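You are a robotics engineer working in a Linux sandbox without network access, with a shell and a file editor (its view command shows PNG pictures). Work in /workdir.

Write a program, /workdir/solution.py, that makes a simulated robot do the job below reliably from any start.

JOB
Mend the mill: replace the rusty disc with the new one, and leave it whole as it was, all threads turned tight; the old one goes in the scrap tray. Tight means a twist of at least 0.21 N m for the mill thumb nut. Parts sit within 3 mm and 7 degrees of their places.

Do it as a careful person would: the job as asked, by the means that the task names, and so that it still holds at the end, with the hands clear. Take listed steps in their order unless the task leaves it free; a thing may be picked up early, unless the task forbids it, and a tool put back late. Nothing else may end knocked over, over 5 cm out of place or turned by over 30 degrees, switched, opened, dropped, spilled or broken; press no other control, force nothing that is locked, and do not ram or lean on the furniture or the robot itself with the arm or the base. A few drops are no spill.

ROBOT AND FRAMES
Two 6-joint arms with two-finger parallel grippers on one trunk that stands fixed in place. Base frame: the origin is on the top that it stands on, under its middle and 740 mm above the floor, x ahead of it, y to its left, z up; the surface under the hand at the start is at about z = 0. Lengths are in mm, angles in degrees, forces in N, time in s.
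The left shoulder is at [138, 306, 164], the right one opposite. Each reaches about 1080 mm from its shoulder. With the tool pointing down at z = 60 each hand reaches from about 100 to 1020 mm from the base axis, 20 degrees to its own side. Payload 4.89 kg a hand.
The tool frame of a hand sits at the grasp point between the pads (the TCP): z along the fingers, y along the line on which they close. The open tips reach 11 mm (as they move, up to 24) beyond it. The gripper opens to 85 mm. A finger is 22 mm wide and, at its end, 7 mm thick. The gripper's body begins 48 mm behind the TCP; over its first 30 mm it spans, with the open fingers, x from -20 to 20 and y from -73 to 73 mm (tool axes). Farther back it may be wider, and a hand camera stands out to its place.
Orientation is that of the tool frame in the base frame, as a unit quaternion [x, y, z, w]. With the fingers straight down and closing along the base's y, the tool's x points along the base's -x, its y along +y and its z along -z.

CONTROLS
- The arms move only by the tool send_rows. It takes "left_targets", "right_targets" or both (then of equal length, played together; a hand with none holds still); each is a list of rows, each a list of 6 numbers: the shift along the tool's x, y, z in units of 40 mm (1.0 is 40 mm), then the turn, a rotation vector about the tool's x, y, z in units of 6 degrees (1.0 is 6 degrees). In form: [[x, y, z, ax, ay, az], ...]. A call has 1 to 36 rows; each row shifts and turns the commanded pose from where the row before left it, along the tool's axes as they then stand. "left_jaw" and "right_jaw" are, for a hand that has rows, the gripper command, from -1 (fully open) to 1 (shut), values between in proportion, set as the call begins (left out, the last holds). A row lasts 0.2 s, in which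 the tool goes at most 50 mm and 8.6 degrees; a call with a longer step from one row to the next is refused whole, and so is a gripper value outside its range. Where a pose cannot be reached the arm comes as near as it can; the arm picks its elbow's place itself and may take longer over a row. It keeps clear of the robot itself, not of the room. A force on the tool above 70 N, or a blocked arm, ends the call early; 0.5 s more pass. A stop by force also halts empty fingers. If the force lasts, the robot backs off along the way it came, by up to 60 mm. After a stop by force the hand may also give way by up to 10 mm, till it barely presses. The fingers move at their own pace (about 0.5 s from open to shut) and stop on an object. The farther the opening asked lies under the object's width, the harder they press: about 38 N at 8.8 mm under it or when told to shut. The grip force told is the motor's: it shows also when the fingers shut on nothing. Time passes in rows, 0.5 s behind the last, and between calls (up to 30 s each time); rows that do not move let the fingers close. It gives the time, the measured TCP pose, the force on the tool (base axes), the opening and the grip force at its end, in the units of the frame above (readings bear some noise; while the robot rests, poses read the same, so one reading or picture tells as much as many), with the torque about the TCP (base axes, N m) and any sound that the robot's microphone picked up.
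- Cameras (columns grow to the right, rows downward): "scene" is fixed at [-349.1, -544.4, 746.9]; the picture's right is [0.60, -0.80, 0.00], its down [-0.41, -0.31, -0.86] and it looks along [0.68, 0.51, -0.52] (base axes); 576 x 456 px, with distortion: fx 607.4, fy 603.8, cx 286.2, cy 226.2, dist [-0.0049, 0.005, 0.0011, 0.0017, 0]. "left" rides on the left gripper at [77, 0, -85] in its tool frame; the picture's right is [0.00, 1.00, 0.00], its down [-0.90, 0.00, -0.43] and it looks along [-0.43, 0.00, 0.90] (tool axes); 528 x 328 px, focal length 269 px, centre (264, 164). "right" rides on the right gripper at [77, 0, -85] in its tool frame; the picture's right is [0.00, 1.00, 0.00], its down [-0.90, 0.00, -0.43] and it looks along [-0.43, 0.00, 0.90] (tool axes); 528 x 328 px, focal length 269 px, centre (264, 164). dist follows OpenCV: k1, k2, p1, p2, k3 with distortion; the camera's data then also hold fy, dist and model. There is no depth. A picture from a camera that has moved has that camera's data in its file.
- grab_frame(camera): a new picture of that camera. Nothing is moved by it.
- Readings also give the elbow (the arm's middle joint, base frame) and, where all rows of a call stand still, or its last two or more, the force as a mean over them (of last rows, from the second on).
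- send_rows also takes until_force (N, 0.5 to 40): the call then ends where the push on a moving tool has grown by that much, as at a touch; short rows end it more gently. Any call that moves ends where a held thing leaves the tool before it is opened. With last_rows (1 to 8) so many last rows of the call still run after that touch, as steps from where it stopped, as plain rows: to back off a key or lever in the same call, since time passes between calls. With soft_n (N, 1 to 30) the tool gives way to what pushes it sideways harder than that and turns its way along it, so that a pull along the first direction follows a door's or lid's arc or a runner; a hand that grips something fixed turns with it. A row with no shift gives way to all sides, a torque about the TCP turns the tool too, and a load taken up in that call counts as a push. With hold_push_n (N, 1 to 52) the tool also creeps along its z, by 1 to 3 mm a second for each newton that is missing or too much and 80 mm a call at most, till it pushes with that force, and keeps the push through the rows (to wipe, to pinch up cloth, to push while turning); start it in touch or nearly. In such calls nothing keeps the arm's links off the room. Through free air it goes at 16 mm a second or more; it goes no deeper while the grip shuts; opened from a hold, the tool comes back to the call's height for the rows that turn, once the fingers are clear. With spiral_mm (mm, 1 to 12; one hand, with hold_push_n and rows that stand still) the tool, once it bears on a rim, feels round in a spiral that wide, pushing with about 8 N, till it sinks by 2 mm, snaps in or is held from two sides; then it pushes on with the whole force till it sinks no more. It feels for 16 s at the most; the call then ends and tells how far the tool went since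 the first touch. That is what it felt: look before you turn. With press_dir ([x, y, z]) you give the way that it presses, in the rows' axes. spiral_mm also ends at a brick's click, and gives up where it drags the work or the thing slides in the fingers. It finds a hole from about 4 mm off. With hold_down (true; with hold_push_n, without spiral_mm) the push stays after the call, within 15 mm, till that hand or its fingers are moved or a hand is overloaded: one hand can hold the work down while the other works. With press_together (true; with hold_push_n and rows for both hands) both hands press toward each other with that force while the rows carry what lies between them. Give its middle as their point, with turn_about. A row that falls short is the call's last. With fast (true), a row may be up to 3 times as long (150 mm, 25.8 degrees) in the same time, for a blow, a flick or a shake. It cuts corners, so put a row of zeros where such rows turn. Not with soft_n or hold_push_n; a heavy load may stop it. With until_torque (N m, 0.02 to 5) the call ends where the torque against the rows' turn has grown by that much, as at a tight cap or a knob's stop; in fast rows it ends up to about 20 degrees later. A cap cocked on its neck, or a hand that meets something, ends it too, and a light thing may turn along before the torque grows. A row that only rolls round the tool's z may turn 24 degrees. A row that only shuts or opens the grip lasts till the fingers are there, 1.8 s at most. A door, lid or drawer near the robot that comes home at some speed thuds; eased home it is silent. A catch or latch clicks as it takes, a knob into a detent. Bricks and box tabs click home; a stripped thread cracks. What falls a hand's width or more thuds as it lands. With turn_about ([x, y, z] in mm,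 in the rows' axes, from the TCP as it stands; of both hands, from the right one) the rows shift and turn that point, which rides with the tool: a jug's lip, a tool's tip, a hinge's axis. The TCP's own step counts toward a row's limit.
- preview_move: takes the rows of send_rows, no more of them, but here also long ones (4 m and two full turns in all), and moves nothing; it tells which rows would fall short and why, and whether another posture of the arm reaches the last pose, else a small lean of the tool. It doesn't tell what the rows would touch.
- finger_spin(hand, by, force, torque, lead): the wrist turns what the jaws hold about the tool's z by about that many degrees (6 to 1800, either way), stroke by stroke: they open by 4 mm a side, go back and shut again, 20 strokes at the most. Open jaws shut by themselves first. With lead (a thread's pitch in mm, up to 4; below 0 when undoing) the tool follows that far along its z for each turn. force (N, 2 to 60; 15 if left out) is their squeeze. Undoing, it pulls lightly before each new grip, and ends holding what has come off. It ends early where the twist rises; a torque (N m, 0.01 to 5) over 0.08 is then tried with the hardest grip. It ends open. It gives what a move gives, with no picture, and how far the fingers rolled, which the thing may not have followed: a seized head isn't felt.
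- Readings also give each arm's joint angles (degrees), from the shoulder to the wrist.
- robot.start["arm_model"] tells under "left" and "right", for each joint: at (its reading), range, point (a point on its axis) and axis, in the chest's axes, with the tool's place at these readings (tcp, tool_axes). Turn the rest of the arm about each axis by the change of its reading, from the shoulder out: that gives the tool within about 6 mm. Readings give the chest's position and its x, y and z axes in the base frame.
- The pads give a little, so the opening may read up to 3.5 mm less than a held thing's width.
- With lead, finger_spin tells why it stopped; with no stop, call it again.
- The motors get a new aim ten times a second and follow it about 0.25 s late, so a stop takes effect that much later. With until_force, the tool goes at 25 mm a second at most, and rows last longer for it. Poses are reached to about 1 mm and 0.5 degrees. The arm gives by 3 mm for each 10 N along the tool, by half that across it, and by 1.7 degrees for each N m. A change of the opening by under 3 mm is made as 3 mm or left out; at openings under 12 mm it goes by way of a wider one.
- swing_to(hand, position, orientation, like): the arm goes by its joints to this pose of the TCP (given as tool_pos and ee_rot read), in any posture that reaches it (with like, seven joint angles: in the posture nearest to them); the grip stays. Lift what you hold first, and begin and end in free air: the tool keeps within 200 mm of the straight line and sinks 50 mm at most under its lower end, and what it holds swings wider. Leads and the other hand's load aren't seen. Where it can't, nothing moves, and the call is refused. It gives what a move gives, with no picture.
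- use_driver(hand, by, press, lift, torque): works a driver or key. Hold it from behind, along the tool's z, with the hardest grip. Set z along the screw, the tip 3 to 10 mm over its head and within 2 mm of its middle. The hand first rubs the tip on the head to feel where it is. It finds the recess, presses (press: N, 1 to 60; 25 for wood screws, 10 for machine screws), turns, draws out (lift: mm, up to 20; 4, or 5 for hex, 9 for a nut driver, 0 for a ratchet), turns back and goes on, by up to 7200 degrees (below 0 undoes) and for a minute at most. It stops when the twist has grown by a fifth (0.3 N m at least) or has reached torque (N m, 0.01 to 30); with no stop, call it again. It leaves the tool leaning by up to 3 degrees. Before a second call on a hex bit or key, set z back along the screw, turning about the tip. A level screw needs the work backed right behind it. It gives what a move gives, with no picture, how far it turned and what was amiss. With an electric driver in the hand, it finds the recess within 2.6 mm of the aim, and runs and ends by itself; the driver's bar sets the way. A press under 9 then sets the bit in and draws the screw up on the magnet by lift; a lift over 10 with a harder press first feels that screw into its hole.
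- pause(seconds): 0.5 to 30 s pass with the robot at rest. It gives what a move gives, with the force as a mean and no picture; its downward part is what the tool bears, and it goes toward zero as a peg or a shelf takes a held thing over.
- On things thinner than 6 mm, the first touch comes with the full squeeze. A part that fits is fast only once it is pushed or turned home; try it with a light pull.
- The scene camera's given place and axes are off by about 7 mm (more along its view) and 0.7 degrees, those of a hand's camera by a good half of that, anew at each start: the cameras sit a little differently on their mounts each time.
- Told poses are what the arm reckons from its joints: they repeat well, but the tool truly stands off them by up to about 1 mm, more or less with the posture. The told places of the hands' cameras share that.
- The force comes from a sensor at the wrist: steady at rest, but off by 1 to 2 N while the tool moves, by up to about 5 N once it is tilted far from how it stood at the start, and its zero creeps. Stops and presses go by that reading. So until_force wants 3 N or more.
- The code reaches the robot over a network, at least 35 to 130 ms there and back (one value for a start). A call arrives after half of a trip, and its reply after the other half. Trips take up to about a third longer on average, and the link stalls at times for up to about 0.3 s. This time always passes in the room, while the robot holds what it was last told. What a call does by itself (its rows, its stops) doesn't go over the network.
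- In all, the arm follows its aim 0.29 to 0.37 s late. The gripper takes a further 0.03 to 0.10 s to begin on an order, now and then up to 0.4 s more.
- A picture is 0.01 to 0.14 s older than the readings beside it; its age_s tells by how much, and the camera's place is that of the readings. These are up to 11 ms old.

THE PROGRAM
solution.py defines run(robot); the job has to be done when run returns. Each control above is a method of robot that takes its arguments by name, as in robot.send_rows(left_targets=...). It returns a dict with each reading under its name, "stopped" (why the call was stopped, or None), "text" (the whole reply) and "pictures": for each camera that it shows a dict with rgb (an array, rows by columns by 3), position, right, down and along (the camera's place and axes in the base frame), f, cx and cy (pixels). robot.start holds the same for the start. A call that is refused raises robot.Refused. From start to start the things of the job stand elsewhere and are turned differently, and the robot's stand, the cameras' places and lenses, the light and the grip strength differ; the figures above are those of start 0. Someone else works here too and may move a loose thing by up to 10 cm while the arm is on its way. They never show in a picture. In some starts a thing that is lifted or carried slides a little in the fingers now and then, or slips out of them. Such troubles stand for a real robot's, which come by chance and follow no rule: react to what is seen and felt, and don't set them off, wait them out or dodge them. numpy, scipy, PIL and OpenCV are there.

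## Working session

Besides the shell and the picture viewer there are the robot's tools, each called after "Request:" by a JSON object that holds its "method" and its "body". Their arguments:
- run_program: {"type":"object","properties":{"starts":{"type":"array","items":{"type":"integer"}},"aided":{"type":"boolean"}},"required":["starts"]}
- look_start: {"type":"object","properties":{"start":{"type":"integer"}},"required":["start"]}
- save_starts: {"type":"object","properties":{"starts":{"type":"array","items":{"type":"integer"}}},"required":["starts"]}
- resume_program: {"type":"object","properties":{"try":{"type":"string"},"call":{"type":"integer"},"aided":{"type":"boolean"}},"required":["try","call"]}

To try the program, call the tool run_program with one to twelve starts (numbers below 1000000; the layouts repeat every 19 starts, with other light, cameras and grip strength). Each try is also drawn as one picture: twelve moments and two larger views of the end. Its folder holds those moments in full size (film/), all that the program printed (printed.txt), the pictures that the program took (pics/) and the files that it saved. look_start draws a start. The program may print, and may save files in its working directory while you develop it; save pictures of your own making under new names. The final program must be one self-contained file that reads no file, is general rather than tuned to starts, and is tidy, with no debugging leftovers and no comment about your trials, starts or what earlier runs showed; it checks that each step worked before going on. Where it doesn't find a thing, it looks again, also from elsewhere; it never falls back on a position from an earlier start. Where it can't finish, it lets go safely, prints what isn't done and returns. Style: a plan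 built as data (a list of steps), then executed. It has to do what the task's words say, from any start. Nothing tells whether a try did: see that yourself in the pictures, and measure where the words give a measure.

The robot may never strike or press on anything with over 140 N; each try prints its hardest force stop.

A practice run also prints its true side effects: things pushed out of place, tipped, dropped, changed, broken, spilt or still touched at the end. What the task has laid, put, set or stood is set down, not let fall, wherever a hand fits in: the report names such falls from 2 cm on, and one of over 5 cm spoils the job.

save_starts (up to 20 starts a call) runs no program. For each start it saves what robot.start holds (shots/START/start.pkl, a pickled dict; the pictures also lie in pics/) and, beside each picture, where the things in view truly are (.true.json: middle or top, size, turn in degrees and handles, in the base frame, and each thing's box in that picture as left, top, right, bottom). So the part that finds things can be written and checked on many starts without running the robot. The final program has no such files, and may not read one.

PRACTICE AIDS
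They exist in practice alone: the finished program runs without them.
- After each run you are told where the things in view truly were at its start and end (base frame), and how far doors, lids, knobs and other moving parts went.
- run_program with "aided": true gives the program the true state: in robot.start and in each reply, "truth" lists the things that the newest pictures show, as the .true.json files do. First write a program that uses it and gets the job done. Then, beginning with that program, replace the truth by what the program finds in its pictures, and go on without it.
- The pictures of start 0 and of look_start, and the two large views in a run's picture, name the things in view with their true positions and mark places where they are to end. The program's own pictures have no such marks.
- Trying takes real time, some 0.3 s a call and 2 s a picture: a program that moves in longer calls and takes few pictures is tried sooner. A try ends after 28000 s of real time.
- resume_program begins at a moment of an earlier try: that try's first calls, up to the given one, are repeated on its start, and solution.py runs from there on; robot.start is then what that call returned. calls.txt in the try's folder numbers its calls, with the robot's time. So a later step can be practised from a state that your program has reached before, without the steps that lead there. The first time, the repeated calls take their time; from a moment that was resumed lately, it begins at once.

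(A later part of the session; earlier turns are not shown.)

```bash
cd /workdir; cat src/c_parts.py; cat src/a_arm.py
```

```text
# ---------------------------------------------------------------- the parts

@dataclass(frozen=True, eq=False)
class Grip:
    """How a part is held: the hand's pose in the part's frame, and how unwelcome that is."""
    offset: np.ndarray
    yaw: float
    lean: float = 0.0
    cost: float = 0.0
    tipped: object = None    # for a fallen part: the same hold once the hand has tipped it up

    def pose(self, place):
        return Pose(place.carry(self.offset), place.turn + self.yaw, self.lean)

    def place(self, pose):
        turn = pose.yaw - self.yaw
        return Place(pose.pos - about_z(turn) @ self.offset, turn)

    def ball(self, part, pose):
        """A ball as wide as the held part that reaches down as far."""
        attitude = pose.rot @ Pose(self.offset, self.yaw, self.lean).rot.T
        return pose.pos + attitude @ (part.looks.middle + part.looks.radius * UP - self.offset), part.looks.radius


@dataclass(frozen=True, eq=False)
class Part:
    """A part as it stands upright, or as it lies after a fall: then it has the same name."""
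    name: str
    looks: Looks
    height: float
    period: float            # it is alike after this turn
    sure: float              # a match of this quality is the part
    doubt: float = 1.5       # its turn is seen to within this
    seat: float = 0          # height of its underside on the mill
    key: float = 0           # how far it stays up there when it is turned wrongly
    spins: bool = False      # on the mill nothing holds it to its turn
    width: float = 0         # between the fingers
    opening: float = 0       # of the fingers on the way to it
    grips: tuple = ()        # those that fit on the mill or tip it up, the better one first
    spare_grips: tuple = ()  # those that only serve to lay it out anew
    aside: tuple = (0, 0)    # where it is best laid down, from the mill, if there is room
    tips_to: object = None   # what a fallen part is once it is tipped up
    blocks: tuple = ()       # the top corners of its pieces, where its edges do not tell its bulk


def spare_grips(offset, *yaws):
    """Upright grips, and the same slanted about the pads, for where the hand lacks room."""
    def grip(yaw, lean):
        shift = vec(-14 * math.sin(math.radians(lean)), 0, 0.08 * abs(lean))
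        return Grip(offset + about_z(yaw) @ shift, yaw, lean, 20 + 0.6 * abs(lean))

    return tuple(grip(yaw, lean) for yaw in yaws for lean in (0, 25, -25))


def rim_grip(yaw, lean, cost=0):
    """The fingertips on a disc's rim, just above its underside."""
    slant = math.radians(abs(lean))
    offset = vec(-0.15 * lean, 0, 2 + 19.7 * math.cos(slant) + 11 * math.sin(slant))
    return Grip(about_z(yaw) @ offset, yaw, lean, cost)


def tipping_grips(offset, foot, tilt=90, turn=0):
    """Slanted grips from +x. With the hand slanted the other way, the part stands on its point `foot`."""
    tipped = about_z(turn) @ about_y(-tilt) @ (offset - foot)
    return (Grip(offset, 0, 40 - tilt, tipped=Grip(tipped, turn, 40)),
            Grip(offset, 180, 40, cost=5, tipped=Grip(tipped, turn + 180, 40 - tilt)))


def hopper_top(z):
    return [(DARKER, ring(58, z, 48)), (LIGHTER, ring(55, z, 48)), (LIGHTER, tabs(4, 59, 80, z))]


def crank_arm(z):
    return [(RED, line((0, -20, z + 14), (0, -60, z + 14), 8)), (TAN, ring(5, z + 46, 8, y=-80))]


def disc_looks(tint):
    corners = lattice((-4.6, 4.6), (-37, 37), np.arange(2, 10, 1.5))
    return Looks(
        edges=[(EITHER, ring(28, 16, 32)), (LIGHTER, ring(4.8, 16, 10)), (EITHER, tabs(4.6, 28.5, 37, 10))],
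        skirt=[(EITHER, ring(28, 0)), (EITHER, mirrored(line((4.6, 37, 0.6), (-4.6, 37, 0.6), 6))),
               (EITHER, np.hstack([corners, np.sign(corners) * (0.9, 0.4, 0)]))],
        core=[(tint, ring(10, 16, 8)), (tint, ring(23, 16, 12)), (GROUND, ring(38, 12, 14))],
        marks=[(tint, mirrored(ring(2, 10, 3, y=32.5)))])


TRAY_FLOOR = 4

# The hand leans on the mill's discs, so that the spindle passes beside the gripper's body.
LEANING_GRIPS = (rim_grip(-90, 33), rim_grip(90, 33))
RIM_GRIPS = tuple(rim_grip(90 + skew, lean, 20 + 0.3 * abs(lean) + 0.6 * abs(skew))
                  for skew in (0, 30, -30) for lean in (0, 20, -20))

NUT = Part(
    "thumb nut",
    Looks(edges=[(LIGHTER, ring(4.2, 18, 16)), (DARKER, ring(5.9, 18, 16)), (EITHER, polygon(8, 15.5, 18))],
          skirt=[(LIGHTER, ring(15, 0, 16))],
          core=[(BRASS, ring(5, 18, 8)), (DARK, ring(11, 18, 10))]),
    height=18, period=45, sure=0.23, doubt=23, seat=162, width=29.5, opening=55, aside=(210, 330),
    grips=(Grip(vec(0, 0, 26), 67.5),), spare_grips=spare_grips(vec(0, 0, 26), 67.5))
CRANK = Part(
    "crank",
    Looks(edges=[(EITHER, ring(14.5, 18)), (LIGHTER, ring(5.2, 18, 10)), (EITHER, ring(7.8, 52, 10, y=-80)),
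                 (EITHER, line((8, -62, 14), (8, -18, 14), 10)), (EITHER, line((-8, -18, 14), (-8, -62, 14), 10))],
          core=[(RED, ring(10, 18, 10)), (GROUND, ring(22, 18, 10))],
          marks=crank_arm(0)),
    height=52, period=360, sure=0.29, seat=144, key=9, spins=True, width=28.8, opening=55, aside=(120, 150),
    grips=(Grip(vec(0, 0, 27), 90),),
    spare_grips=spare_grips(vec(0, 0, 27), 90, -90) + spare_grips(vec(0, -80, 53), 0, 90, 180, -90),
    blocks=(lattice((-14, 14), (-93, 14), [18]), ring(14, 52, y=-80)[:, :3]))
HOPPER = Part(
    "hopper",
    Looks(edges=hopper_top(100),
          core=[(STEEL, ring(56.5, 100)), (DARK, ring(44, 100, 16)), (GROUND, ring(68, 100, 16))],
          marks=[(DARK, mirrored(line((0, 62, 100), (0, 78, 100))))]),
    height=100, period=180, sure=0.2, seat=39, width=8, opening=35, aside=(240, 480),
    grips=(Grip(vec(0, 69.5, 100), 90),), spare_grips=(Grip(vec(0, 69.5, 100), -90, cost=20),))
AUGER = Part(
    "auger",
    Looks(edges=[(LIGHTER, ring(4.3, 75)), (EITHER, polygon(6, 8.7, 75))],
          core=[(HOLE, ring(1.5, 75, 5)), (STEEL, ring(6.5, 75, 10)), (GROUND, ring(20, 70, 10))]),
    height=75, period=60, sure=0.3, doubt=30, seat=78, key=9, width=29.9, opening=60, aside=(90, 480),
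    grips=(Grip(vec(0, 0, 67.5), -90),), spare_grips=spare_grips(vec(0, 0, 67.5), -90), blocks=(ring(15, 75)[:, :3],))
RUNNER = Part(
    "runner",
    Looks(edges=[(EITHER, ring(28, 16, 32)), (LIGHTER, ring(4.3, 25, 10)), (EITHER, polygon(6, 9.2, 25, 2)),
                 *[(LIGHTER, ring(4.3, 16, 6, x, y)) for x, y in ring(21, 0, 6)[:, :2]]],
          skirt=[(LIGHTER, ring(28, 0))],
          core=[(DARK, ring(13, 16, 8)), (DARK, ring(25, 16, 12)), (GROUND, ring(38, 12, 14)),
                (HOLE, ring(1.5, 25, 4))]),
    height=25, period=60, sure=0.23, seat=62, spins=True, width=56, opening=72, aside=(210, 210),
    grips=LEANING_GRIPS, spare_grips=RIM_GRIPS)
OLD_DISC = Part(
    "rusty disc", disc_looks(RUST),
    height=16, period=180, sure=0.2, seat=46, key=10, width=56, opening=72, aside=(210, 210),
    grips=LEANING_GRIPS, spare_grips=RIM_GRIPS)
NEW_DISC = replace(OLD_DISC, name="new disc", looks=disc_looks(STEEL), sure=0.28)
TRAY = Part(
    "scrap tray",
    Looks(edges=[(EITHER, outline((65, -75, 25), (65, 75, 25), (-65, 75, 25), (-65, -75, 25), (65, -75, 25),
                                  count=10))],
          core=[(YELLOW, ring(40, 25, 12)), (YELLOW, ring(60, 25)), (GREEN, ring(105, 25))]),
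    height=25, period=180, sure=0.25,
    blocks=(lattice((-65, 65), (-75, 75), [TRAY_FLOOR]),
            *(lattice([x], (-75, 75), [25]) for x in (-65, 65)), *(lattice((-65, 65), [y], [25]) for y in (-75, 75))))
MILL = Part(
    "mill",
    Looks(edges=hopper_top(139),
          core=[(STEEL, ring(56.5, 139)), (DARK, ring(44, 139, 16)), (DARK, ring(11, 180, 8)),
                (GREEN, ring(85, 139, 12))],
          marks=crank_arm(144)),
    height=180, period=360, sure=0.15)


def fallen(part, looks, height, width, grips, spares, period=360, sure=0.3):
    """A way in which the part may lie after a fall. On its side, its top points along +x."""
    return Part(part.name, looks, height, period, sure, width=width, opening=width + 28, grips=grips,
                spare_grips=spares, aside=(210, 180), tips_to=part)


def crank_on_side(side):
    """Measured from the middle of its knob, with its arm running to that side."""
    arm = [(-21, -8, 20), (-31, -8, 20), (-31, 66, 20), (-31, 94, 15), (-13, 94, 15), (-13, 66, 15), (-21, 64, 20),
           (-21, 14, 20)]
    looks = Looks(edges=[(EITHER, mirrored(outline((21, 0, 13), (21, 8, 13), (8, 13, 13), (-10, 13, 13), count=3))),
                         (EITHER, outline(*(np.array(arm) * (1, side, 1)), count=6))],
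                  core=[(TAN, ring(6, 25, 8)), (GROUND, ring(38, 13, 14))],
                  marks=[(RED, line((-26, 0, 22), (-26, 60 * side, 22), 8)), (RED, ring(5, 28, 6, -22, 80 * side))])
    grips = tipping_grips(vec(7, 0, 24.5), foot=vec(-31, 80 * side, 13.5), turn=90 - 90 * side)
    spares = spare_grips(vec(0, 0, 26), 0, 180) + spare_grips(vec(-26, 45 * side, 29), 90, -90)
    return fallen(CRANK, looks, 29, 26, grips, spares)


AUGER_ON_SIDE = fallen(
    AUGER,
    Looks(edges=[(GREENER, mirrored(outline((37.5, 0, 21), (37.5, 6, 19), (27, 9, 19), (5, 11, 19), (-16, 12, 19),
                                            (-37.5, 12, 19), (-37.5, 0, 26)))),
                 *[(EITHER, line((x, -7, 26), (x, 7, 26), 2)) for x in np.arange(-28, -7, 1.5)]],
          core=[(BARE_METAL, ring(6, 26, 8)), (GROUND, ring(50, 10, 14))],
          marks=[(BARE_METAL, mirrored(outline((34, 2, 22), (-20, 5, 26), (-35, 8, 22)))),
                 (GROUND, mirrored(outline((42, 0, 15), (36, 13, 15), (-35, 20, 15))))]),
    height=30, width=29.5, sure=0.22,
    grips=tipping_grips(vec(8, 0, 24.5), foot=vec(-37.5, 0, 14.5)), spares=spare_grips(vec(-5, 0, 26), 0, 180))
HOPPER_ON_SIDE = fallen(
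    HOPPER,
    Looks(edges=[(GREENER, mirrored(outline((47, 57, 60), (34, 57, 58), (-1, 31, 52), (-14, 41, 50), (-49, 41, 45),
                                            (-55, 30, 71), (-57, 0, 83), count=6))),
                 (EITHER, mirrored(outline((47, 55, 75), (42, 35, 104), (39, 0, 116))))],
          core=[(BARE_METAL, ring(20, 85, 12)), (GROUND, ring(95, 50, 16))],
          marks=[(BARE_METAL, mirrored(outline((35, 45, 85), (0, 15, 78), (-20, 28, 75), (-48, 28, 72)))),
                 (GROUND, mirrored(outline((-2, 42, 50), (-50, 50, 42), (-66, 0, 80))))]),
    height=117, width=4, sure=0.17, spares=(),
    grips=tipping_grips(vec(50, 56, 66), foot=vec(-49, 0, 41.5), tilt=80))
NUT_ON_EDGE = fallen(
    NUT,
    Looks(edges=[(EITHER, mirrored(outline((6.5, 0, 27), (6.5, 14.5, 18), (-6.5, 14.5, 18), (-6.5, 7, 27))))],
          core=[(DARK, ring(3.5, 29, 8)), (GROUND, ring(25, 12, 12))],
          marks=[(BRASS, line((-10, -4, 21), (-10, 4, 21))), (DARK, mirrored(ring(2, 24, 3, y=10)))]),
    height=30, width=29.5,
    grips=tipping_grips(vec(13, 0, 24.5), foot=vec(-11.5, 0, 15)), spares=spare_grips(vec(0, 0, 28), 0, 90, 180, -90))
NUT_UPSIDE_DOWN = fallen(
    NUT_ON_EDGE,
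    Looks(edges=[(LIGHTER, ring(3.9, 18, 16)), (DARKER, ring(8.5, 18, 16)), (EITHER, polygon(8, 15.5, 12, turn=22.5))],
          skirt=[(LIGHTER, ring(15, 0, 16))],
          core=[(BRASS + YELLOW, ring(7, 18, 8)), (DARK, ring(12.5, 13, 10))]),
    height=18, width=29.5, period=45,
    grips=tipping_grips(vec(10, 0, 24.5), foot=vec(-15, 0, 6.5)), spares=spare_grips(vec(0, 0, 25), 0))

FALLEN = (crank_on_side(1), crank_on_side(-1), AUGER_ON_SIDE, HOPPER_ON_SIDE, NUT_ON_EDGE, NUT_UPSIDE_DOWN)
STACK = (OLD_DISC, RUNNER, AUGER, HOPPER, CRANK, NUT)
SPINDLE_TOP = 178
HOUSING_TOP = 56
WALL = 405             # the wall stands a little farther than this behind the mill
CLEARANCE = 40         # between what is carried and what it passes over
ROOM = 12              # is enough beside the hand
HOVER = 240            # the empty hand stays this high on its ways
SLIDE = 5.5            # a part that lies farther off in the fingers has slid
PITCH = 1.25
THREAD = 6 * PITCH     # the loose nut rests this far above its seat
STROKE = 270           # of the wrist, on the nut
TIGHT = 0.33           # N m, with a margin over what the job asks
ATTEMPTS = 10

WIDE_VIEWS = [Pose(vec(330, -150, 430), 0, -15), Pose(vec(330, 250, 430), 0, -15)]
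BENCH_VIEWS = [vec(170, 150, 430), vec(170, 400, 430), vec(0, -100, 430)]                 # from the mill
SPOTS = lattice(np.arange(-210, 331, 30), np.arange(-300, 511, 30), [0])                  # from the mill
RIGHT_ARM_WAY = [Pose(vec(480, -480, 480), -10), Pose(vec(330, -800, 480), -55), Pose(vec(60, -880, 480), -90)]
"""Mend the corn mill: swap its rusty disc for the new one and build it up again.

The left arm does the work and sees with its hand camera; the right arm keeps out of the way.
Lengths are in mm, angles in degrees, forces in N, all in the base frame unless said otherwise.
"""
import math
from copy import copy
from dataclasses import dataclass, replace
from itertools import islice

import cv2
import numpy as np
from scipy.optimize import least_squares
from scipy.spatial.transform import Rotation

UP = np.array([0.0, 0.0, 1.0])
FINGERS_DOWN = np.diag([-1.0, 1.0, -1.0])
STRIDE = 35    # of a row through free air


class Trouble(Exception):
    """A step did not work out."""


def vec(x, y, z=0.0):
    return np.array([x, y, z], float)


def apart(one, other):
    """The level distance between points."""
    return np.linalg.norm((one - other)[..., :2], axis=-1)


def about_z(angle):
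    return Rotation.from_euler("z", angle, degrees=True).as_matrix()


def about_y(angle):
    return Rotation.from_euler("y", angle, degrees=True).as_matrix()


def nearest(angle, to, period):
    """The angle that equals `angle` up to whole periods and lies nearest to `to`."""
    return angle + period * round((to - angle) / period)


# ---------------------------------------------------------------- moving

@dataclass(frozen=True)
class Pose:
    """A hand pose: fingers down, leant towards the camera's side, then turned about the vertical."""
    pos: np.ndarray
    yaw: float = 0.0
    lean: float = 0.0

    @staticmethod
    def of(pos, rot):
        yaw = math.degrees(math.atan2(-rot[0, 1], rot[1, 1]))
        fingers = about_z(-yaw) @ rot[:, 2]
        return Pose(pos, yaw, math.degrees(math.atan2(fingers[0], -fingers[2])))

    @property
    def rot(self):
        return about_z(self.yaw) @ about_y(-self.lean) @ FINGERS_DOWN

    def raised(self, by):
        return replace(self, pos=self.pos + by * UP)

    def at_height(self, z):
        return self.raised(z - self.pos[2])

    def resembles(self, other):
        """Whether the fingers stand much the same in both poses."""
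        turns = nearest(self.yaw - other.yaw, 0, 180), self.lean - other.lean
        return apart(self.pos, other.pos) < 12 and math.hypot(*turns) < 15


def spaced(poses, step):
    """Poses along the line from the first of these through the others, at most one step and 7 degrees apart."""
    marks = np.array([[*pose.pos, pose.yaw, pose.lean] for pose in poses])
    moves = np.diff(marks, axis=0)
    lengths = np.maximum(np.linalg.norm(moves[:, :3], axis=1) / step, np.linalg.norm(moves[:, 3:], axis=1) / 7)
    along = np.r_[0, np.cumsum(lengths)]
    stops = np.linspace(0, along[-1], max(1, math.ceil(along[-1])) + 1)[1:]
    rows = np.column_stack([np.interp(stops, along, column) for column in marks.T])
    return [Pose(row[:3], *row[3:]) for row in rows]


class Arm:
    """One arm. Rows count from the commanded pose, so that pose is tracked here as the aim."""
    STILL = [0.0] * 6

    def __init__(self, robot, side):
        self.robot, self.side = robot, side
        self.reply = robot.start
        self.base = vec(*robot.start["arm_model"][side]["point"][0]) + robot.start["chest position"]
        self.least_width = 0    # fingers that close further have lost what they held
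        self.trust_readings()

    def reading(self, name):
        return np.array(self.reply[f"{self.side}_{name}"], float)

    @property
    def pos(self):
        return self.reading("tool_pos")

    @property
    def rot(self):
        return Rotation.from_quat(self.reading("ee_rot")).as_matrix()

    @property
    def width(self):
        return float(self.reading("width"))

    @property
    def twist(self):
        return float(self.reading("torque")[2])

    @property
    def pose(self):
        """The pose as measured."""
        return Pose.of(self.pos, self.rot)

    @property
    def aim(self):
        """The pose as commanded."""
        return Pose.of(self.aim_pos, self.aim_rot)

    @property
    def wind(self):
        """How far the last joint stands from the middle of its range."""
        return float(self.reading("joint angles")[-1])

    def bearing(self, pos):
        return math.degrees(math.atan2(pos[1] - self.base[1], pos[0] - self.base[0]))

    def balls(self, pose, opening=85):
        """Balls (middle, radius) round the fingertips, knuckles, camera, gripper body, wrist and forearm's end."""
        tip, rot = opening / 2 + 4, pose.rot
        hand = [(0, tip, 2, 14), (0, -tip, 2, 14), (0, 52, -60, 25), (0, -52, -60, 25),
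                (77, 0, -85, 35), (0, 0, -120, 48)]
        wrist = pose.pos - 242 * rot[:, 2]
        heading = self.bearing(wrist) + math.degrees(math.asin(133 / max(apart(wrist, self.base), 133)))
        sideways = about_z(heading)[:, 1]
        back = np.cross(sideways, rot[:, 2])
        bend = wrist + 100 * back / np.linalg.norm(back)
        return ([(pose.pos + rot @ ball[:3], ball[3]) for ball in hand]
                + [(middle, 62) for middle in (wrist, bend, bend + 127 * sideways)])

    def trust_readings(self):
        self.aim_pos, self.aim_rot = self.pos, self.rot

    def send(self, rows, **options):
        """Plays rows; tells whether they ran to their end."""
        try:
            self.reply = self.robot.send_rows(**{f"{self.side}_targets": rows}, **options)
        except self.robot.Refused as refusal:
            raise Trouble(f"a move was refused: {refusal}") from refusal
        if self.width < self.least_width:
            self.least_width = 0
            self.trust_readings()
            raise Trouble("the part slipped out of the fingers")
        return not self.reply["stopped"] and not any("out of reach" in key for key in self.reply)

    def way_to(self, target, step):
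        """The poses on the straight way to the target, one for each row, turning so that the wrist unwinds."""
        start = self.aim
        unwound = start.yaw + self.bearing(target.pos) - self.bearing(start.pos) - self.wind
        return spaced([start, replace(target, yaw=nearest(target.yaw, unwound, 360))], step)

    def rows_along(self, way):
        rows, pos, rot = [], self.aim_pos, self.aim_rot
        for pose in way:
            turn = Rotation.from_matrix(rot.T @ pose.rot).as_rotvec(degrees=True)
            rows.append(np.r_[rot.T @ (pose.pos - pos) / 40, turn / 6].tolist())
            pos, rot = pose.pos, pose.rot
        return rows

    def follow(self, way, **options):
        """Follows the poses; tells whether it got to the last one."""
        for first in range(0, len(way), 36):
            piece = way[first:first + 36]
            start, end = self.aim_pos, piece[-1]
            if not self.send(self.rows_along(piece), **options):
                self.trust_readings()
                line = end.pos - start
                if "until_force" in options and self.reply["stopped"] and line.any():
                    self.aim_pos = start + line * (self.pos - start).dot(line) / line.dot(line)
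                    self.aim_rot = end.rot
                return False
            self.aim_pos, self.aim_rot = end.pos, end.rot
        return True

    def move(self, target):
        self.move_along(self.way_to(target, STRIDE))

    def move_along(self, way):
        """Goes through free air."""
        if not self.follow(way):
            raise Trouble(f"the {self.side} arm was stopped on its way")
        drift = Rotation.from_matrix(self.aim_rot.T @ self.rot).as_rotvec()
        self.aim_pos = self.aim_pos + 0.4 * (self.pos - self.aim_pos)
        self.aim_rot = self.aim_rot @ Rotation.from_rotvec(0.4 * drift).as_matrix()

    def settle(self, target):
        """Goes through free air, and corrects until the readings agree with the target."""
        self.move(target)
        for _ in range(2):
            if apart(self.pos, target.pos) > 0.55:
                self.aim_pos = self.pos
                self.move(target)

    def feel(self, target, force, step=4):
        """Goes slowly towards the target; tells whether it met something first."""
        return not self.follow(self.way_to(target, step), until_force=force)

    def roll(self, angle, sink=0.0, step=22.5, **options):
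        """Turns about the fingers' axis, anticlockwise from above; tells whether it ran to its end."""
        count = math.ceil(abs(angle) / step)
        done = self.send([[0, 0, sink / count / 40, 0, 0, -angle / count / 6]] * count, **options)
        if done:
            self.aim_pos = self.aim_pos + sink * self.aim_rot[:, 2]
            self.aim_rot = self.aim_rot @ about_z(-angle)
        else:
            self.trust_readings()
        return done

    def spiral(self, radius, force):
        """Feels round for the hole, pushing straight down."""
        self.send([self.STILL] * 3, hold_push_n=force, spiral_mm=radius, press_dir=(self.rot.T @ -UP).tolist())
        self.trust_readings()

    def jaws(self, opening):
        self.least_width = 0
        for _ in range(3):
            if self.send([self.STILL] * 2, **{f"{self.side}_jaw": 1 - 2 * opening / 85}):
                return
            self.trust_readings()
        raise Trouble("the fingers are blocked")

    def can_follow(self, way):
        """Whether the arm reaches all along the way."""
        try:
            reply = self.robot.preview_move(**{f"{self.side}_targets": self.rows_along(way[1:-1:3] + way[-1:])})
        except self.robot.Refused:
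            return False
        return "every row is in reach" in reply["text"]
```

```bash
cd /workdir; cat src/b_see.py; cat dev/log.py; cat dev/ed.py; cat dev/tr2.py; cat dev/gaps.py
```

```text
# ---------------------------------------------------------------- seeing

@dataclass(frozen=True)
class Place:
    """Where a part is: the middle of its underside, and its turn about the vertical."""
    pos: np.ndarray
    turn: float = 0.0

    def raised(self, by):
        return replace(self, pos=self.pos + by * UP)

    def carry(self, points):
        """Where these points of the part are."""
        return self.pos + points @ about_z(self.turn).T

    def turned_near(self, turn, period):
        return replace(self, turn=nearest(self.turn, turn, period))


# Tints: colours against the bench's own, as logs of red/green, blue/green and brightness, each (middle, spread).
GREEN = [((0, 0, -0.2), (0.05, 0.045, 0.8))]
DARK = [((0.14, 0.125, -0.8), (0.06, 0.055, 0.5))]
HOLE = [((0.08, 0.06, -1.9), (0.15, 0.12, 0.55))]
STEEL = [((0.16, 0.105, 0.2), (0.07, 0.05, 0.5))]
BARE_METAL = [((0.15, 0.1, 0), (0.06, 0.05, 1))]
RED = [((0.85, 0.06, -0.7), (0.22, 0.08, 0.55))]
TAN = [((0.38, -0.25, 0.05), (0.08, 0.13, 0.45))]
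BRASS = [((0.31, -0.33, -0.5), (0.1, 0.2, 0.55))]
YELLOW = [((0.39, -0.8, 0), (0.09, 0.42, 0.55))]
RUST = [((0.55, -0.15, -0.55), (0.09, 0.09, 0.45))]
GROUND = GREEN + YELLOW    # the bench or the scrap tray

# Shades: how the outside of an edge compares with its inside, as the way the colour changes and what counts of it.
LIGHTER = (0, 0, 1), (1.5, 1.5, 1)
DARKER = (0, 0, -1), (1.5, 1.5, 1)
EITHER = (0, 0, 0), (1.5, 1.5, 1)
GREENER = (-1, -1, 0), (3, 3, 0)


def likeness(colours, tint):
    misses = [(((colours - middle) / spread) ** 2).sum(axis=-1) for middle, spread in np.float32(tint)]
    return np.exp(-0.5 * np.min(misses, axis=0))


class Picture:
    """A picture of the hand camera. The mount is the camera's error: a shift and a turn in its own axes."""

    def __init__(self, shot, mount):
        self.told = np.array(shot["position"], float), np.column_stack([shot["right"], shot["down"], shot["along"]])
        self.focal, self.centre = shot["f"], np.array([shot["cx"], shot["cy"]], float)
        logs = np.log(cv2.GaussianBlur(shot["rgb"].astype(np.float32), (0, 0), 0.8) + 12)
        colour = np.dstack([logs[..., 0] - logs[..., 1], logs[..., 2] - logs[..., 1], logs[..., 1]])
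        red, blue = colour[..., 0], colour[..., 1]
        greenish = (red + blue < -0.25) & (red < -0.1) & (blue > -0.3)
        self.colour = colour - np.float32(np.median(colour[greenish], axis=0) if greenish.any() else (-0.22, -0.12, 5))
        self.remount(mount)

    def remount(self, mount):
        position, axes = self.told
        self.position = position + axes @ mount[:3]
        self.axes = axes @ Rotation.from_rotvec(mount[3:], degrees=True).as_matrix()

    @property
    def target(self):
        """The point of the bench in the middle of the picture."""
        return self.position - self.axes[:, 2] * self.position[2] / self.axes[2, 2]

    def local(self, points):
        return (points - self.position) @ self.axes

    def project(self, points):
        local = self.local(points)
        return local[..., :2] / np.maximum(local[..., 2:], 1.0) * self.focal + self.centre

    def colours(self, pixels):
        """The colours at these pixels; beyond the picture's border they are NaN."""
        return cv2.remap(self.colour, pixels.astype(np.float32), None, cv2.INTER_LINEAR,
                         borderMode=cv2.BORDER_CONSTANT, borderValue=(np.nan,) * 3)


def ring(radius, z, count=24, x=0.0, y=0.0):
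    """Points on a level circle, each with its outward direction."""
    angles = (np.arange(count) + 0.5) * 2 * np.pi / count
    outward = np.column_stack([np.cos(angles), np.sin(angles), np.zeros(count)])
    return np.hstack([vec(x, y, z) + radius * outward, outward])


def line(start, end, count=4):
    """Points on a straight edge, each with the level direction to its right."""
    start, end = vec(*start), vec(*end)
    outward = np.cross(end - start, UP)
    shares = (np.arange(count)[:, None] + 0.5) / count
    return np.hstack([start + shares * (end - start), np.tile(outward / np.linalg.norm(outward), (count, 1))])


def outline(*corners, count=4):
    return np.vstack([line(start, end, count) for start, end in zip(corners, corners[1:])])


def polygon(sides, radius, z, count=3, turn=0):
    """The sides of a regular polygon with a corner at that turn."""
    return outline(*[about_z(turn + 360 * k / sides) @ vec(radius, 0, z) for k in range(sides + 1)], count=count)


def mirrored(points):
    """These points and their mirror images across the x axis."""
    return np.vstack([points, points * [1, -1, 1, 1, -1, 1]])


def tabs(half_width, inner, outer, z):
    """The outlines of two tabs that stand out along +y and -y."""
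    return mirrored(outline((half_width, inner, z), (half_width, outer, z),
                            (-half_width, outer, z), (-half_width, inner, z)))


class Looks:
    """What a part looks like, in its own frame.

    edges: its upper edges; skirt: its lower edges, which count where they face the camera;
    core: coloured patches that are alike at any turn; marks: those that tell its turn.
    """

    def __init__(self, edges, core, marks=(), skirt=()):
        self.edges = np.vstack([points for _, points in [*edges, *skirt]])
        self.shades = np.float32([shade for shade, points in [*edges, *skirt] for _ in points])
        self.on_skirt = np.arange(len(self.edges)) >= sum(len(points) for _, points in edges)
        self.core, self.patches = core, [*core, *marks]
        self.middle = (self.edges[:, :3].min(axis=0) + self.edges[:, :3].max(axis=0)) / 2 * (1, 1, 0)
        self.radius = float(apart(self.edges[:, :3], self.middle).max())

    def sharpness(self, picture, pos, rot):
        """For each pose, how clearly the picture shows the edges there, from 0 to 1."""
        points = pos[:, None] + self.edges[:, :3] @ rot.transpose(0, 2, 1)
        outward = self.edges[:, 3:] @ rot.transpose(0, 2, 1)
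        pixels = picture.project(points)
        across = picture.project(points + outward) - pixels
        across /= np.linalg.norm(across, axis=-1, keepdims=True) + 1e-9
        step = np.nan_to_num(picture.colours(pixels + across) - picture.colours(pixels - across))
        contrast = np.linalg.norm(step * self.shades[:, 1], axis=-1) * ((step * self.shades[:, 0]).sum(axis=-1) >= 0)
        shown = ~self.on_skirt | (((picture.position - points) * outward).sum(axis=-1).mean(axis=0) > 15)
        return (contrast / (contrast + 0.25))[:, shown].mean(axis=1)

    @staticmethod
    def tint(picture, pos, rot, patches):
        """For each pose, how well the picture's colours match the patches there, from 0 to 1."""
        matches = [np.nan_to_num(likeness(picture.colours(picture.project(
            pos[:, None] + points[:, :3] @ rot.transpose(0, 2, 1))), tint)).mean(axis=1) for tint, points in patches]
        return np.exp(np.log(np.array(matches) + 0.05).mean(axis=0))

    def match(self, picture, places, weight):
        """Edges and colours together, for rows of x, y, z and turn."""
        pos, rot = places[:, :3], about_z(places[:, 3:])
        return self.sharpness(picture, pos, rot) + weight * self.tint(picture, pos, rot, self.patches)

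    def quality(self, picture, place):
        """High only where both the edges and the colours are there."""
        pos, rot = place.pos[None], about_z(place.turn)[None]
        return float((self.sharpness(picture, pos, rot) * self.tint(picture, pos, rot, self.patches))[0])


def lattice(*axes):
    return np.stack(np.meshgrid(*axes, indexing="ij"), axis=-1).reshape(-1, len(axes)).astype(float)


def climb(score, start, steps, rounds=5):
    """Looks for the best score on ever finer lattices round the start."""
    pattern = lattice(*[step * np.arange(-2, 3) if step else [0] for step in steps])
    for _ in range(rounds):
        tries = start + pattern
        start = tries[score(tries).argmax()]
        pattern = pattern / 2
    return start


def locate(picture, part, near, reach, depth_step=0):
    """The part's likeliest place within reach of a point at its height, and how well it matches there."""
    looks = part.looks
    cell = float(np.clip(np.linalg.norm(near - picture.position) / 90, reach / 85, 6))
    span = cell * np.arange(-math.ceil(reach / cell), math.ceil(reach / cell) + 1)
    spots = near + lattice(span, span, [0])
    rough = looks.tint(picture, spots, np.eye(3)[None], looks.core).reshape(len(span), -1)
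    peaks = np.flatnonzero(rough == cv2.dilate(rough, np.ones((5, 5))))
    found = []
    for peak in peaks[np.argsort(-rough.flat[peaks])[:6]]:
        shifts = cell * 0.5 * np.arange(-3, 4)
        tries = np.r_[spots[peak], 0] + lattice(shifts, shifts, [0], np.arange(0, part.period, 5))
        best = tries[looks.match(picture, tries, 1).argmax()]
        best = climb(lambda places: looks.match(picture, places, 0.2), best, (cell / 2, cell / 2, depth_step, 2))
        found.append(Place(best[:3], best[3]))
    return max(((place, looks.quality(picture, place)) for place in found), key=lambda find: find[1])


def calibrate(pictures, mill):
    """Finds the camera's mount error and the mill's true place from views of the nut and the hopper on it."""
    def fit_at(mount):
        pictures[0].remount(mount)
        return locate(pictures[0], HOPPER, mill.pos + HOPPER.seat * UP, 18)[1]

    mount = max(lattice([0], [0], np.arange(-24, 25, 4), [0], [0], [0]), key=fit_at)
    for reach in (18, 6, 4):
        sights = []
        for picture in pictures:
            picture.remount(mount)
            nut, _ = locate(picture, NUT, mill.pos + NUT.seat * UP, reach)
            hopper, _ = locate(picture, HOPPER, mill.pos + HOPPER.seat * UP, reach, depth_step=2)
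            sights.append((picture, picture.project(nut.pos + NUT.height * UP),
                           picture.local(hopper.pos + HOPPER.height * UP), hopper.turn))

        def misses(guess):
            result = [guess[:3] / 20, guess[3:6] / 3, guess[8:] / 6]
            for view, nut_pixel, rim_middle, _ in sights:
                view.remount(guess[:6])
                result.append(view.project(vec(*guess[6:8], NUT.seat + NUT.height)) - nut_pixel)
                rim = vec(*(guess[6:8] + guess[8:]), HOPPER.seat + HOPPER.height)
                result.append((view.local(rim) - rim_middle) * (1.5, 1.5, 0.5))
            return np.concatenate(result)

        fit = least_squares(misses, np.r_[mount, mill.pos[:2], 0, 0], loss="soft_l1", f_scale=0.4)
        mount = fit.x[:6]
        mill = Place(vec(*fit.x[6:8]), float(np.median([nearest(sight[3], mill.turn, 180) for sight in sights])))
    return mount, mill, float(np.percentile(np.abs(fit.fun), 80))


def slide_of(picture, part, place, pose):
    """How far a held part has risen and turned from where the hand should have it. It may also be askew."""
    level, looks = about_z(pose.yaw), part.looks

    def score(slides):
        shift, rise, pitch, turn = np.hsplit(slides, 4)
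        attitude = level @ about_y(pitch) @ level.T
        pos = pose.pos + attitude @ (place.pos - pose.pos) + shift * level[:, 0] + rise * UP
        rot = attitude @ about_z(place.turn + turn)
        doubt = 0.004 * shift ** 2 + 0.0015 * np.abs(pitch)
        return looks.sharpness(picture, pos, rot) + 0.3 * looks.tint(picture, pos, rot, looks.patches) - doubt[:, 0]

    tries = lattice((-1, 0, 1), np.arange(-30, 9, 0.75), np.arange(-18, 19, 3), [0])
    best = climb(score, tries[score(tries).argmax()], (0.5, 0.5, 1.5, 0), rounds=3)
    tries = best + lattice([0], [0], [0], np.arange(-28, 29))
    return best[1], tries[score(tries).argmax(), 3]


class Bench:
    """How high things stand on the bench, cell by cell. Where it was never seen bare, they count as tall."""
    CELL = 5
    TALL = 270

    def __init__(self):
        xs, ys = np.arange(-100, 1000, self.CELL), np.arange(-700, 900, self.CELL)
        self.cells = lattice(xs, ys, [0]).reshape(len(xs), len(ys), 3)
        self.heights = np.float32(np.where(self.cells[..., 0] < 100, 0, self.TALL))    # the robot minds its own feet

    def add(self, picture):
        bare = np.uint8(likeness(picture.colours(picture.project(self.cells)), GREEN) > 0.1)
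        self.heights[cv2.medianBlur(bare, 3) > 0] = 0

    def around(self, pos, reach):
        """The distances and heights of the cells in a square round this point."""
        corners = ((pos + [[-reach], [reach + self.CELL]] - self.cells[0, 0]) // self.CELL).clip(0).astype(int)
        square = np.s_[corners[0, 0]:corners[1, 0], corners[0, 1]:corners[1, 1]]
        return apart(self.cells[square], pos), self.heights[square]

    def cap(self, pos, radius, height):
        """Notes that nothing round this point is higher than that."""
        distances, heights = self.around(pos, radius)
        heights[(distances < radius) & (heights > height)] = height

    def pile(self, pos, radius, height):
        """Notes that something round this point is that high."""
        distances, heights = self.around(pos, radius)
        heights[(distances < radius) & (heights < height)] = height

    def stand(self, points):
        """Notes a block that reaches as far and as high as these points."""
        corners = np.int32(np.rint((points - self.cells[0, 0])[:, 1::-1] / self.CELL))
        block = cv2.fillConvexPoly(np.zeros_like(self.heights), cv2.convexHull(corners), points[:, 2].max())
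        self.heights = np.maximum(self.heights, block)

    def with_parts(self, places):
        """This map without its specks, and with these parts at their places."""
        bench = copy(self)
        bench.heights = cv2.morphologyEx(self.heights, cv2.MORPH_OPEN, np.ones((3, 3)))
        for part, place in places.items():
            for block in part.blocks or [part.looks.edges[:, :3] * (1, 1, 0) + part.height * UP]:
                bench.stand(place.carry(block))
        return bench

    def room(self, balls):
        """The least level gap between these balls and what reaches up to them, or ROOM if there is more."""
        gaps = []
        for middle, radius in balls:
            distances, heights = self.around(middle, radius + ROOM)
            gaps.append((distances - radius)[heights > max(middle[2] - radius, 0)].min(initial=ROOM))
        return min(gaps)

    def rise(self, balls, margin=30):
        """How far these balls must rise to pass over what stands near them."""
        rises = []
        for middle, radius in balls:
            distances, heights = self.around(middle, radius + margin)
            rises.append(heights[distances < radius + margin].max(initial=0) + CLEARANCE - (middle[2] - radius))
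        return max(rises)


# ---- development only
import pickle, sys
NAMES = {'thumb nut':'mill thumb nut','crank':'mill crank','hopper':'corn hopper','auger':'feed auger','runner':'mill runner','rusty disc':'rusty disc','new disc':'new disc','scrap tray':'scrap tray','mill':'corn hopper'}
class Tap:
    def __init__(s, robot):
        s.r = robot; s.start = robot.start; s.Refused = robot.Refused; s.n = 0; s.k = 0; s.f = open('log.txt','w',buffering=1); s.truth = {}; s.seen = {}; s.m = None; s.last = robot.start
        s.keep(robot.start)
    def keep(s, r):
        s.seen = {t['name']: t for t in r.get('truth') or []}; s.truth.update(s.seen)
    def __getattr__(s, name):
        def call(**k):
            who = []; f = sys._getframe(1)
            while f and len(who) < 4:
                if f.f_code.co_name not in ('wrapped', '<genexpr>', 'follow'): who.append(f.f_code.co_name)
                f = f.f_back
            s.n += 1
            r = getattr(s.r, name)(**k)
            if name == 'grab_frame':
                s.keep(r); s.k += 1; p = dict(r['pictures'][k['camera']]); m = s.m
                p['rgb'] = cv2.imencode('.png', p['rgb'][:, :, ::-1])[1].tobytes()
                held = getattr(m.held, 'name', None)
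                pickle.dump(dict(pic=p, truth=r.get('truth'), pos=m.arm.pos, rot=m.arm.rot, width=m.arm.width, held=held, who=who, step=s.step_, call=s.n,
                                 grip=m.grip and (m.grip.offset, m.grip.yaw, m.grip.lean), mount=m.mount, mill=m.mill and (m.mill.pos, m.mill.turn),
                                 lying={q.name: (l.pos, l.turn) for q, l in m.lying.items()}), open('p%03d.pkl' % s.k, 'wb'))
                o = ''
                if held and NAMES[held] in s.seen:
                    t = true_place(held, s.seen); e = m.grip.place(m.arm.pose)
                    o = 'HELD %s off %s turn %.1f tilt %s' % (held, np.round(about_z(-m.arm.pose.yaw) @ (t.pos - e.pos), 1), nearest(t.turn - e.turn, 0, m.held.period), s.seen[NAMES[held]]['tilt'])
                print(s.n, 'PIC p%03d' % s.k, who[1:3], o, file=s.f)
            elif name != 'preview_move':
                h = 'right' if 'right_targets' in k else 'left'; R = Rotation.from_quat(r[h+'_ee_rot']).as_matrix(); s.last = r
                ex = {a: b for a, b in r.items() if not a.startswith(('left_', 'right_', 'chest', 'pictures', 'truth', 'text', 'arm_model', 't', 'stopped')) and 'allow' not in a and 'so far' not in a}
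                st = (r['stopped'] or '').replace('(left hand)', '').replace('the force on the tool changed by as much as was asked', 'FORCE').replace('; the commanded pose is now the measured one', '')
                if who[1] != 'look' or st or ex: print(s.n, 't%.0f' % r['t'], '<'.join(who[1:]), r[h+'_tool_pos'], 'yaw %.1f tilt %.1f' % (math.degrees(math.atan2(-R[0,1], R[1,1])), math.degrees(math.acos(min(1, -R[2,2])))), 'F', r[h+'_contact_force'], 'T', r[h+'_torque'][2], 'w', r[h+'_width'], st[:160], ex or '', file=s.f)
            elif 'every row is in reach' not in r['text']: print(s.n, 'preview', who[2:], r['text'][:140].replace('\n',' '), file=s.f)
            return r
        return call
    step_ = ''
def true_place(name, truth):
    t = truth[NAMES[name]]; turn = t['yaw'] + 90; p = vec(*t['centre'][:2], t['foot_top_z'][0])
    if name == 'crank': p = p + about_z(turn) @ vec(0, 39.75)
    return Place(p, turn)
TAP = []
def note(text):
    if TAP: print('   #', text, file=TAP[0].f)
_init = Mender.__init__
def init(self, robot): _init(self, robot); robot.m = self
Mender.__init__ = init
_succeeds = succeeds
def succeeds(mender, title, step, *a):
    TAP[0].step_ = title; note('STEP ' + title)
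    def wrapped(*a):
        try: step(*a)
        except Trouble as t: note('TROUBLE %s' % t); raise
    return _succeeds(mender, title, wrapped, *a)
_locate = locate
def locate(picture, part, near, reach, depth_step=0):
    p, q = _locate(picture, part, near, reach, depth_step)
    if TAP and sys._getframe(1).f_code.co_name not in ('calibrate', 'fit_at'):
        s = TAP[0]; o = ''
        if NAMES[part.name] in s.truth:
            t = true_place(part.name, s.truth) if not part.tips_to else Place(vec(*s.truth[NAMES[part.name]]['centre'][:2]) - p.carry(part.looks.middle) + p.pos, p.turn); o = 'err %s %.1f tilt %s%s' % (np.round(p.pos - t.pos, 1), nearest(p.turn - t.turn, 0, part.period), s.truth[NAMES[part.name]]['tilt'], '' if NAMES[part.name] in s.seen else ' (not in view)')
        k = s.m.lying.get(part)
        note('LOCATE %s%s q %.2f at %s %.0f reach %d %s %s' % (part.name, ' form%d' % FALLEN.index(part) if part.tips_to else '', q, np.round(p.pos[:2], 1), p.turn, reach, 'known %.1f %.1f' % (apart(k.pos, p.pos), nearest(p.turn - k.turn, 0, part.period)) if k else '', o))
    return p, q
_calibrate = calibrate
def calibrate(*a):
    r = _calibrate(*a); note('CALIBRATE mount %s mill %s %.1f misfit %.2f' % (np.round(r[0], 1), np.round(r[1].pos[:2], 1), r[1].turn, r[2])); return r
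_slide_of = slide_of
def slide_of(*a):
    r = _slide_of(*a); note('SLIDE %s turn %.0f rise %.1f' % (a[1].name, r[1], r[0])); return r
def _spy(name):
    old = getattr(Mender, name)
    def wrapped(self, *a, **k):
        r = old(self, *a, **k); note('%s %s' % (name.upper(), (np.round(r.pos - self.mill.pos)[:2], round(r.turn)) if isinstance(r, Place) else r and (r[0].yaw, r[0].lean, 'tip' if r[0].tipped else '', round(r[1].yaw), round(r[2])))); return r
    setattr(Mender, name, wrapped)
_spy('free_spot'); _spy('best_grip')
_run = run
def run(robot): TAP[:] = [Tap(robot)]; _run(TAP[0])
def sub(path, *pairs):
    path='/workdir/'+path; s=open(path).read()
    for a,b in pairs:
        if isinstance(a,tuple): a=s[s.index(a[0]):s.index(a[1],s.index(a[0]))] if a[1] else s[s.index(a[0]):]
        assert s.count(a)==1,(path,a,s.count(a))
        s=s.replace(a,b)
    open(path,'w').write(s)
import sys,glob,re
for f in sorted(glob.glob('/workdir/runs/%s*/log.txt'%sys.argv[1])):
    L=open(f).read().split('\n'); step=''; out=[]
    for i,l in enumerate(L):
        if '# STEP' in l: step=l[10:]
        if 'BEST_GRIP' in l and not re.search(r'1[0-2]\)$',l): out.append('[%s: %s]'%(step,l.split('BEST_GRIP')[1]))
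        if 'SLIDE' in l and abs(float(l.split()[-1]))>4.5: out.append('[%s]'%l[5:])
        if 'limit' in l: out.append('LIMIT line %d'%(i+1))
        if 'TROUBLE' in l: out.append('!%s: %s (line %d)'%(step,l[13:],i+1))
    if out: print(f.split('/')[-2],' '.join(out)[:700])
import sys,glob,re,numpy as np,collections
H={'new disc':70.5,'runner':86.5,'auger':145.5,'hopper':139,'crank':171,'thumb nut':195.5}; R=collections.defaultdict(list); odd=[]
for f in sorted(sum((glob.glob('/workdir/runs/%s*/log.txt'%a) for a in sys.argv[1:]),[])):
    part=None; seq=[]
    def end():
        if seq:
            R[part].append(seq[-1])
            if len([s for s in seq if s=='s' or s=='m' or s>3.5])>0: odd.append('%s %s %s'%(f.split('/')[-2][4:],part,seq[:14]))
    for l in open(f):
        if '# STEP' in l or 'TROUBLE' in l: end(); seq=[]
        if '# STEP put on the' in l: part=l.split('put on the ')[1].strip()
        if 'feel<thread_on' in l: seq.append(round(eval(re.search(r'\[.*?\]',l).group(0))[2]-H[part],1))
        if 'spiral<' in l: seq.append('s')
for p,v in R.items(): print(p,np.percentile([x for x in v if x!='s'],[0,5,50,95,100]))
print('\n'.join(odd))
```

```bash
cd /workdir; python3 dev/gaps.py 031 | head -120; ls runs | tail -30; df -h . | tail -1
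```

```text
new disc [-0.5 -0.4  0.2  2.9  3.1]
runner [-0.9  -0.8  -0.2   0.35  0.4 ]
auger [-0.9   -0.845  0.2    3.705  5.3  ]
hopper [-0.9  -0.85 -0.2   0.2   0.2 ]
crank [-1.1  -1.05 -0.5   0.05  0.1 ]
thumb nut [-1.  -0.9 -0.3 -0.1  0. ]
start101 auger [6.5, 6.2, 6.1, 5.5, 5.8, 5.1, 5.1, 5.3]
start101 auger [8.5, 7.8, 6.5, 7.5, 1.1]
start112 runner [98.4, 83.1, 's', -0.7]
start112 auger [7.9, 7.9, 7.9, 2.4]
start113 auger [18.3, 18.0, 's', -0.9]
start113 crank [23.6, 's', 0.0]
start114 new disc [20.0, 9.8, 2.7]
start114 runner [99.8, -0.2]
start114 crank [8.0, -0.3]
start115 new disc [65.2, 0.5]
start115 runner [100.1, 0.2]
start115 thumb nut [7.4, 's', -0.2]
start116 new disc [130.3, 's', 0.1]
start116 auger [18.3, 0.4]
start117 new disc [130.5, 's', -0.2]
start117 runner [100.1, 84.5, 's', 0.4]
start117 auger [18.4, 18.2, 's', -0.8]
start118 runner [115.6, 's', 0.3]
start119 new disc [118.9, 's', 9.9, 3.1]
start120 new disc [114.9, 0.2]
start120 runner [99.3, 83.9, 's', -0.5]
start121 new disc [81.5, -0.3]
start121 runner [83.8, -0.9]
028_start82
028_start83
029_start72
029_start75
029_start78
029_start82
030_start100
030_start101
030_start102
030_start103
030_start104
030_start105
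030_start106
030_start107
030_start108
030_start109
030_start110
030_start111
031_start101
031_start108
031_start112
031_start113
031_start114
031_start115
031_start116
031_start117
031_start118
031_start119
031_start120
031_start121
/dev/vda        252G  4.5G   77G   6% /
```

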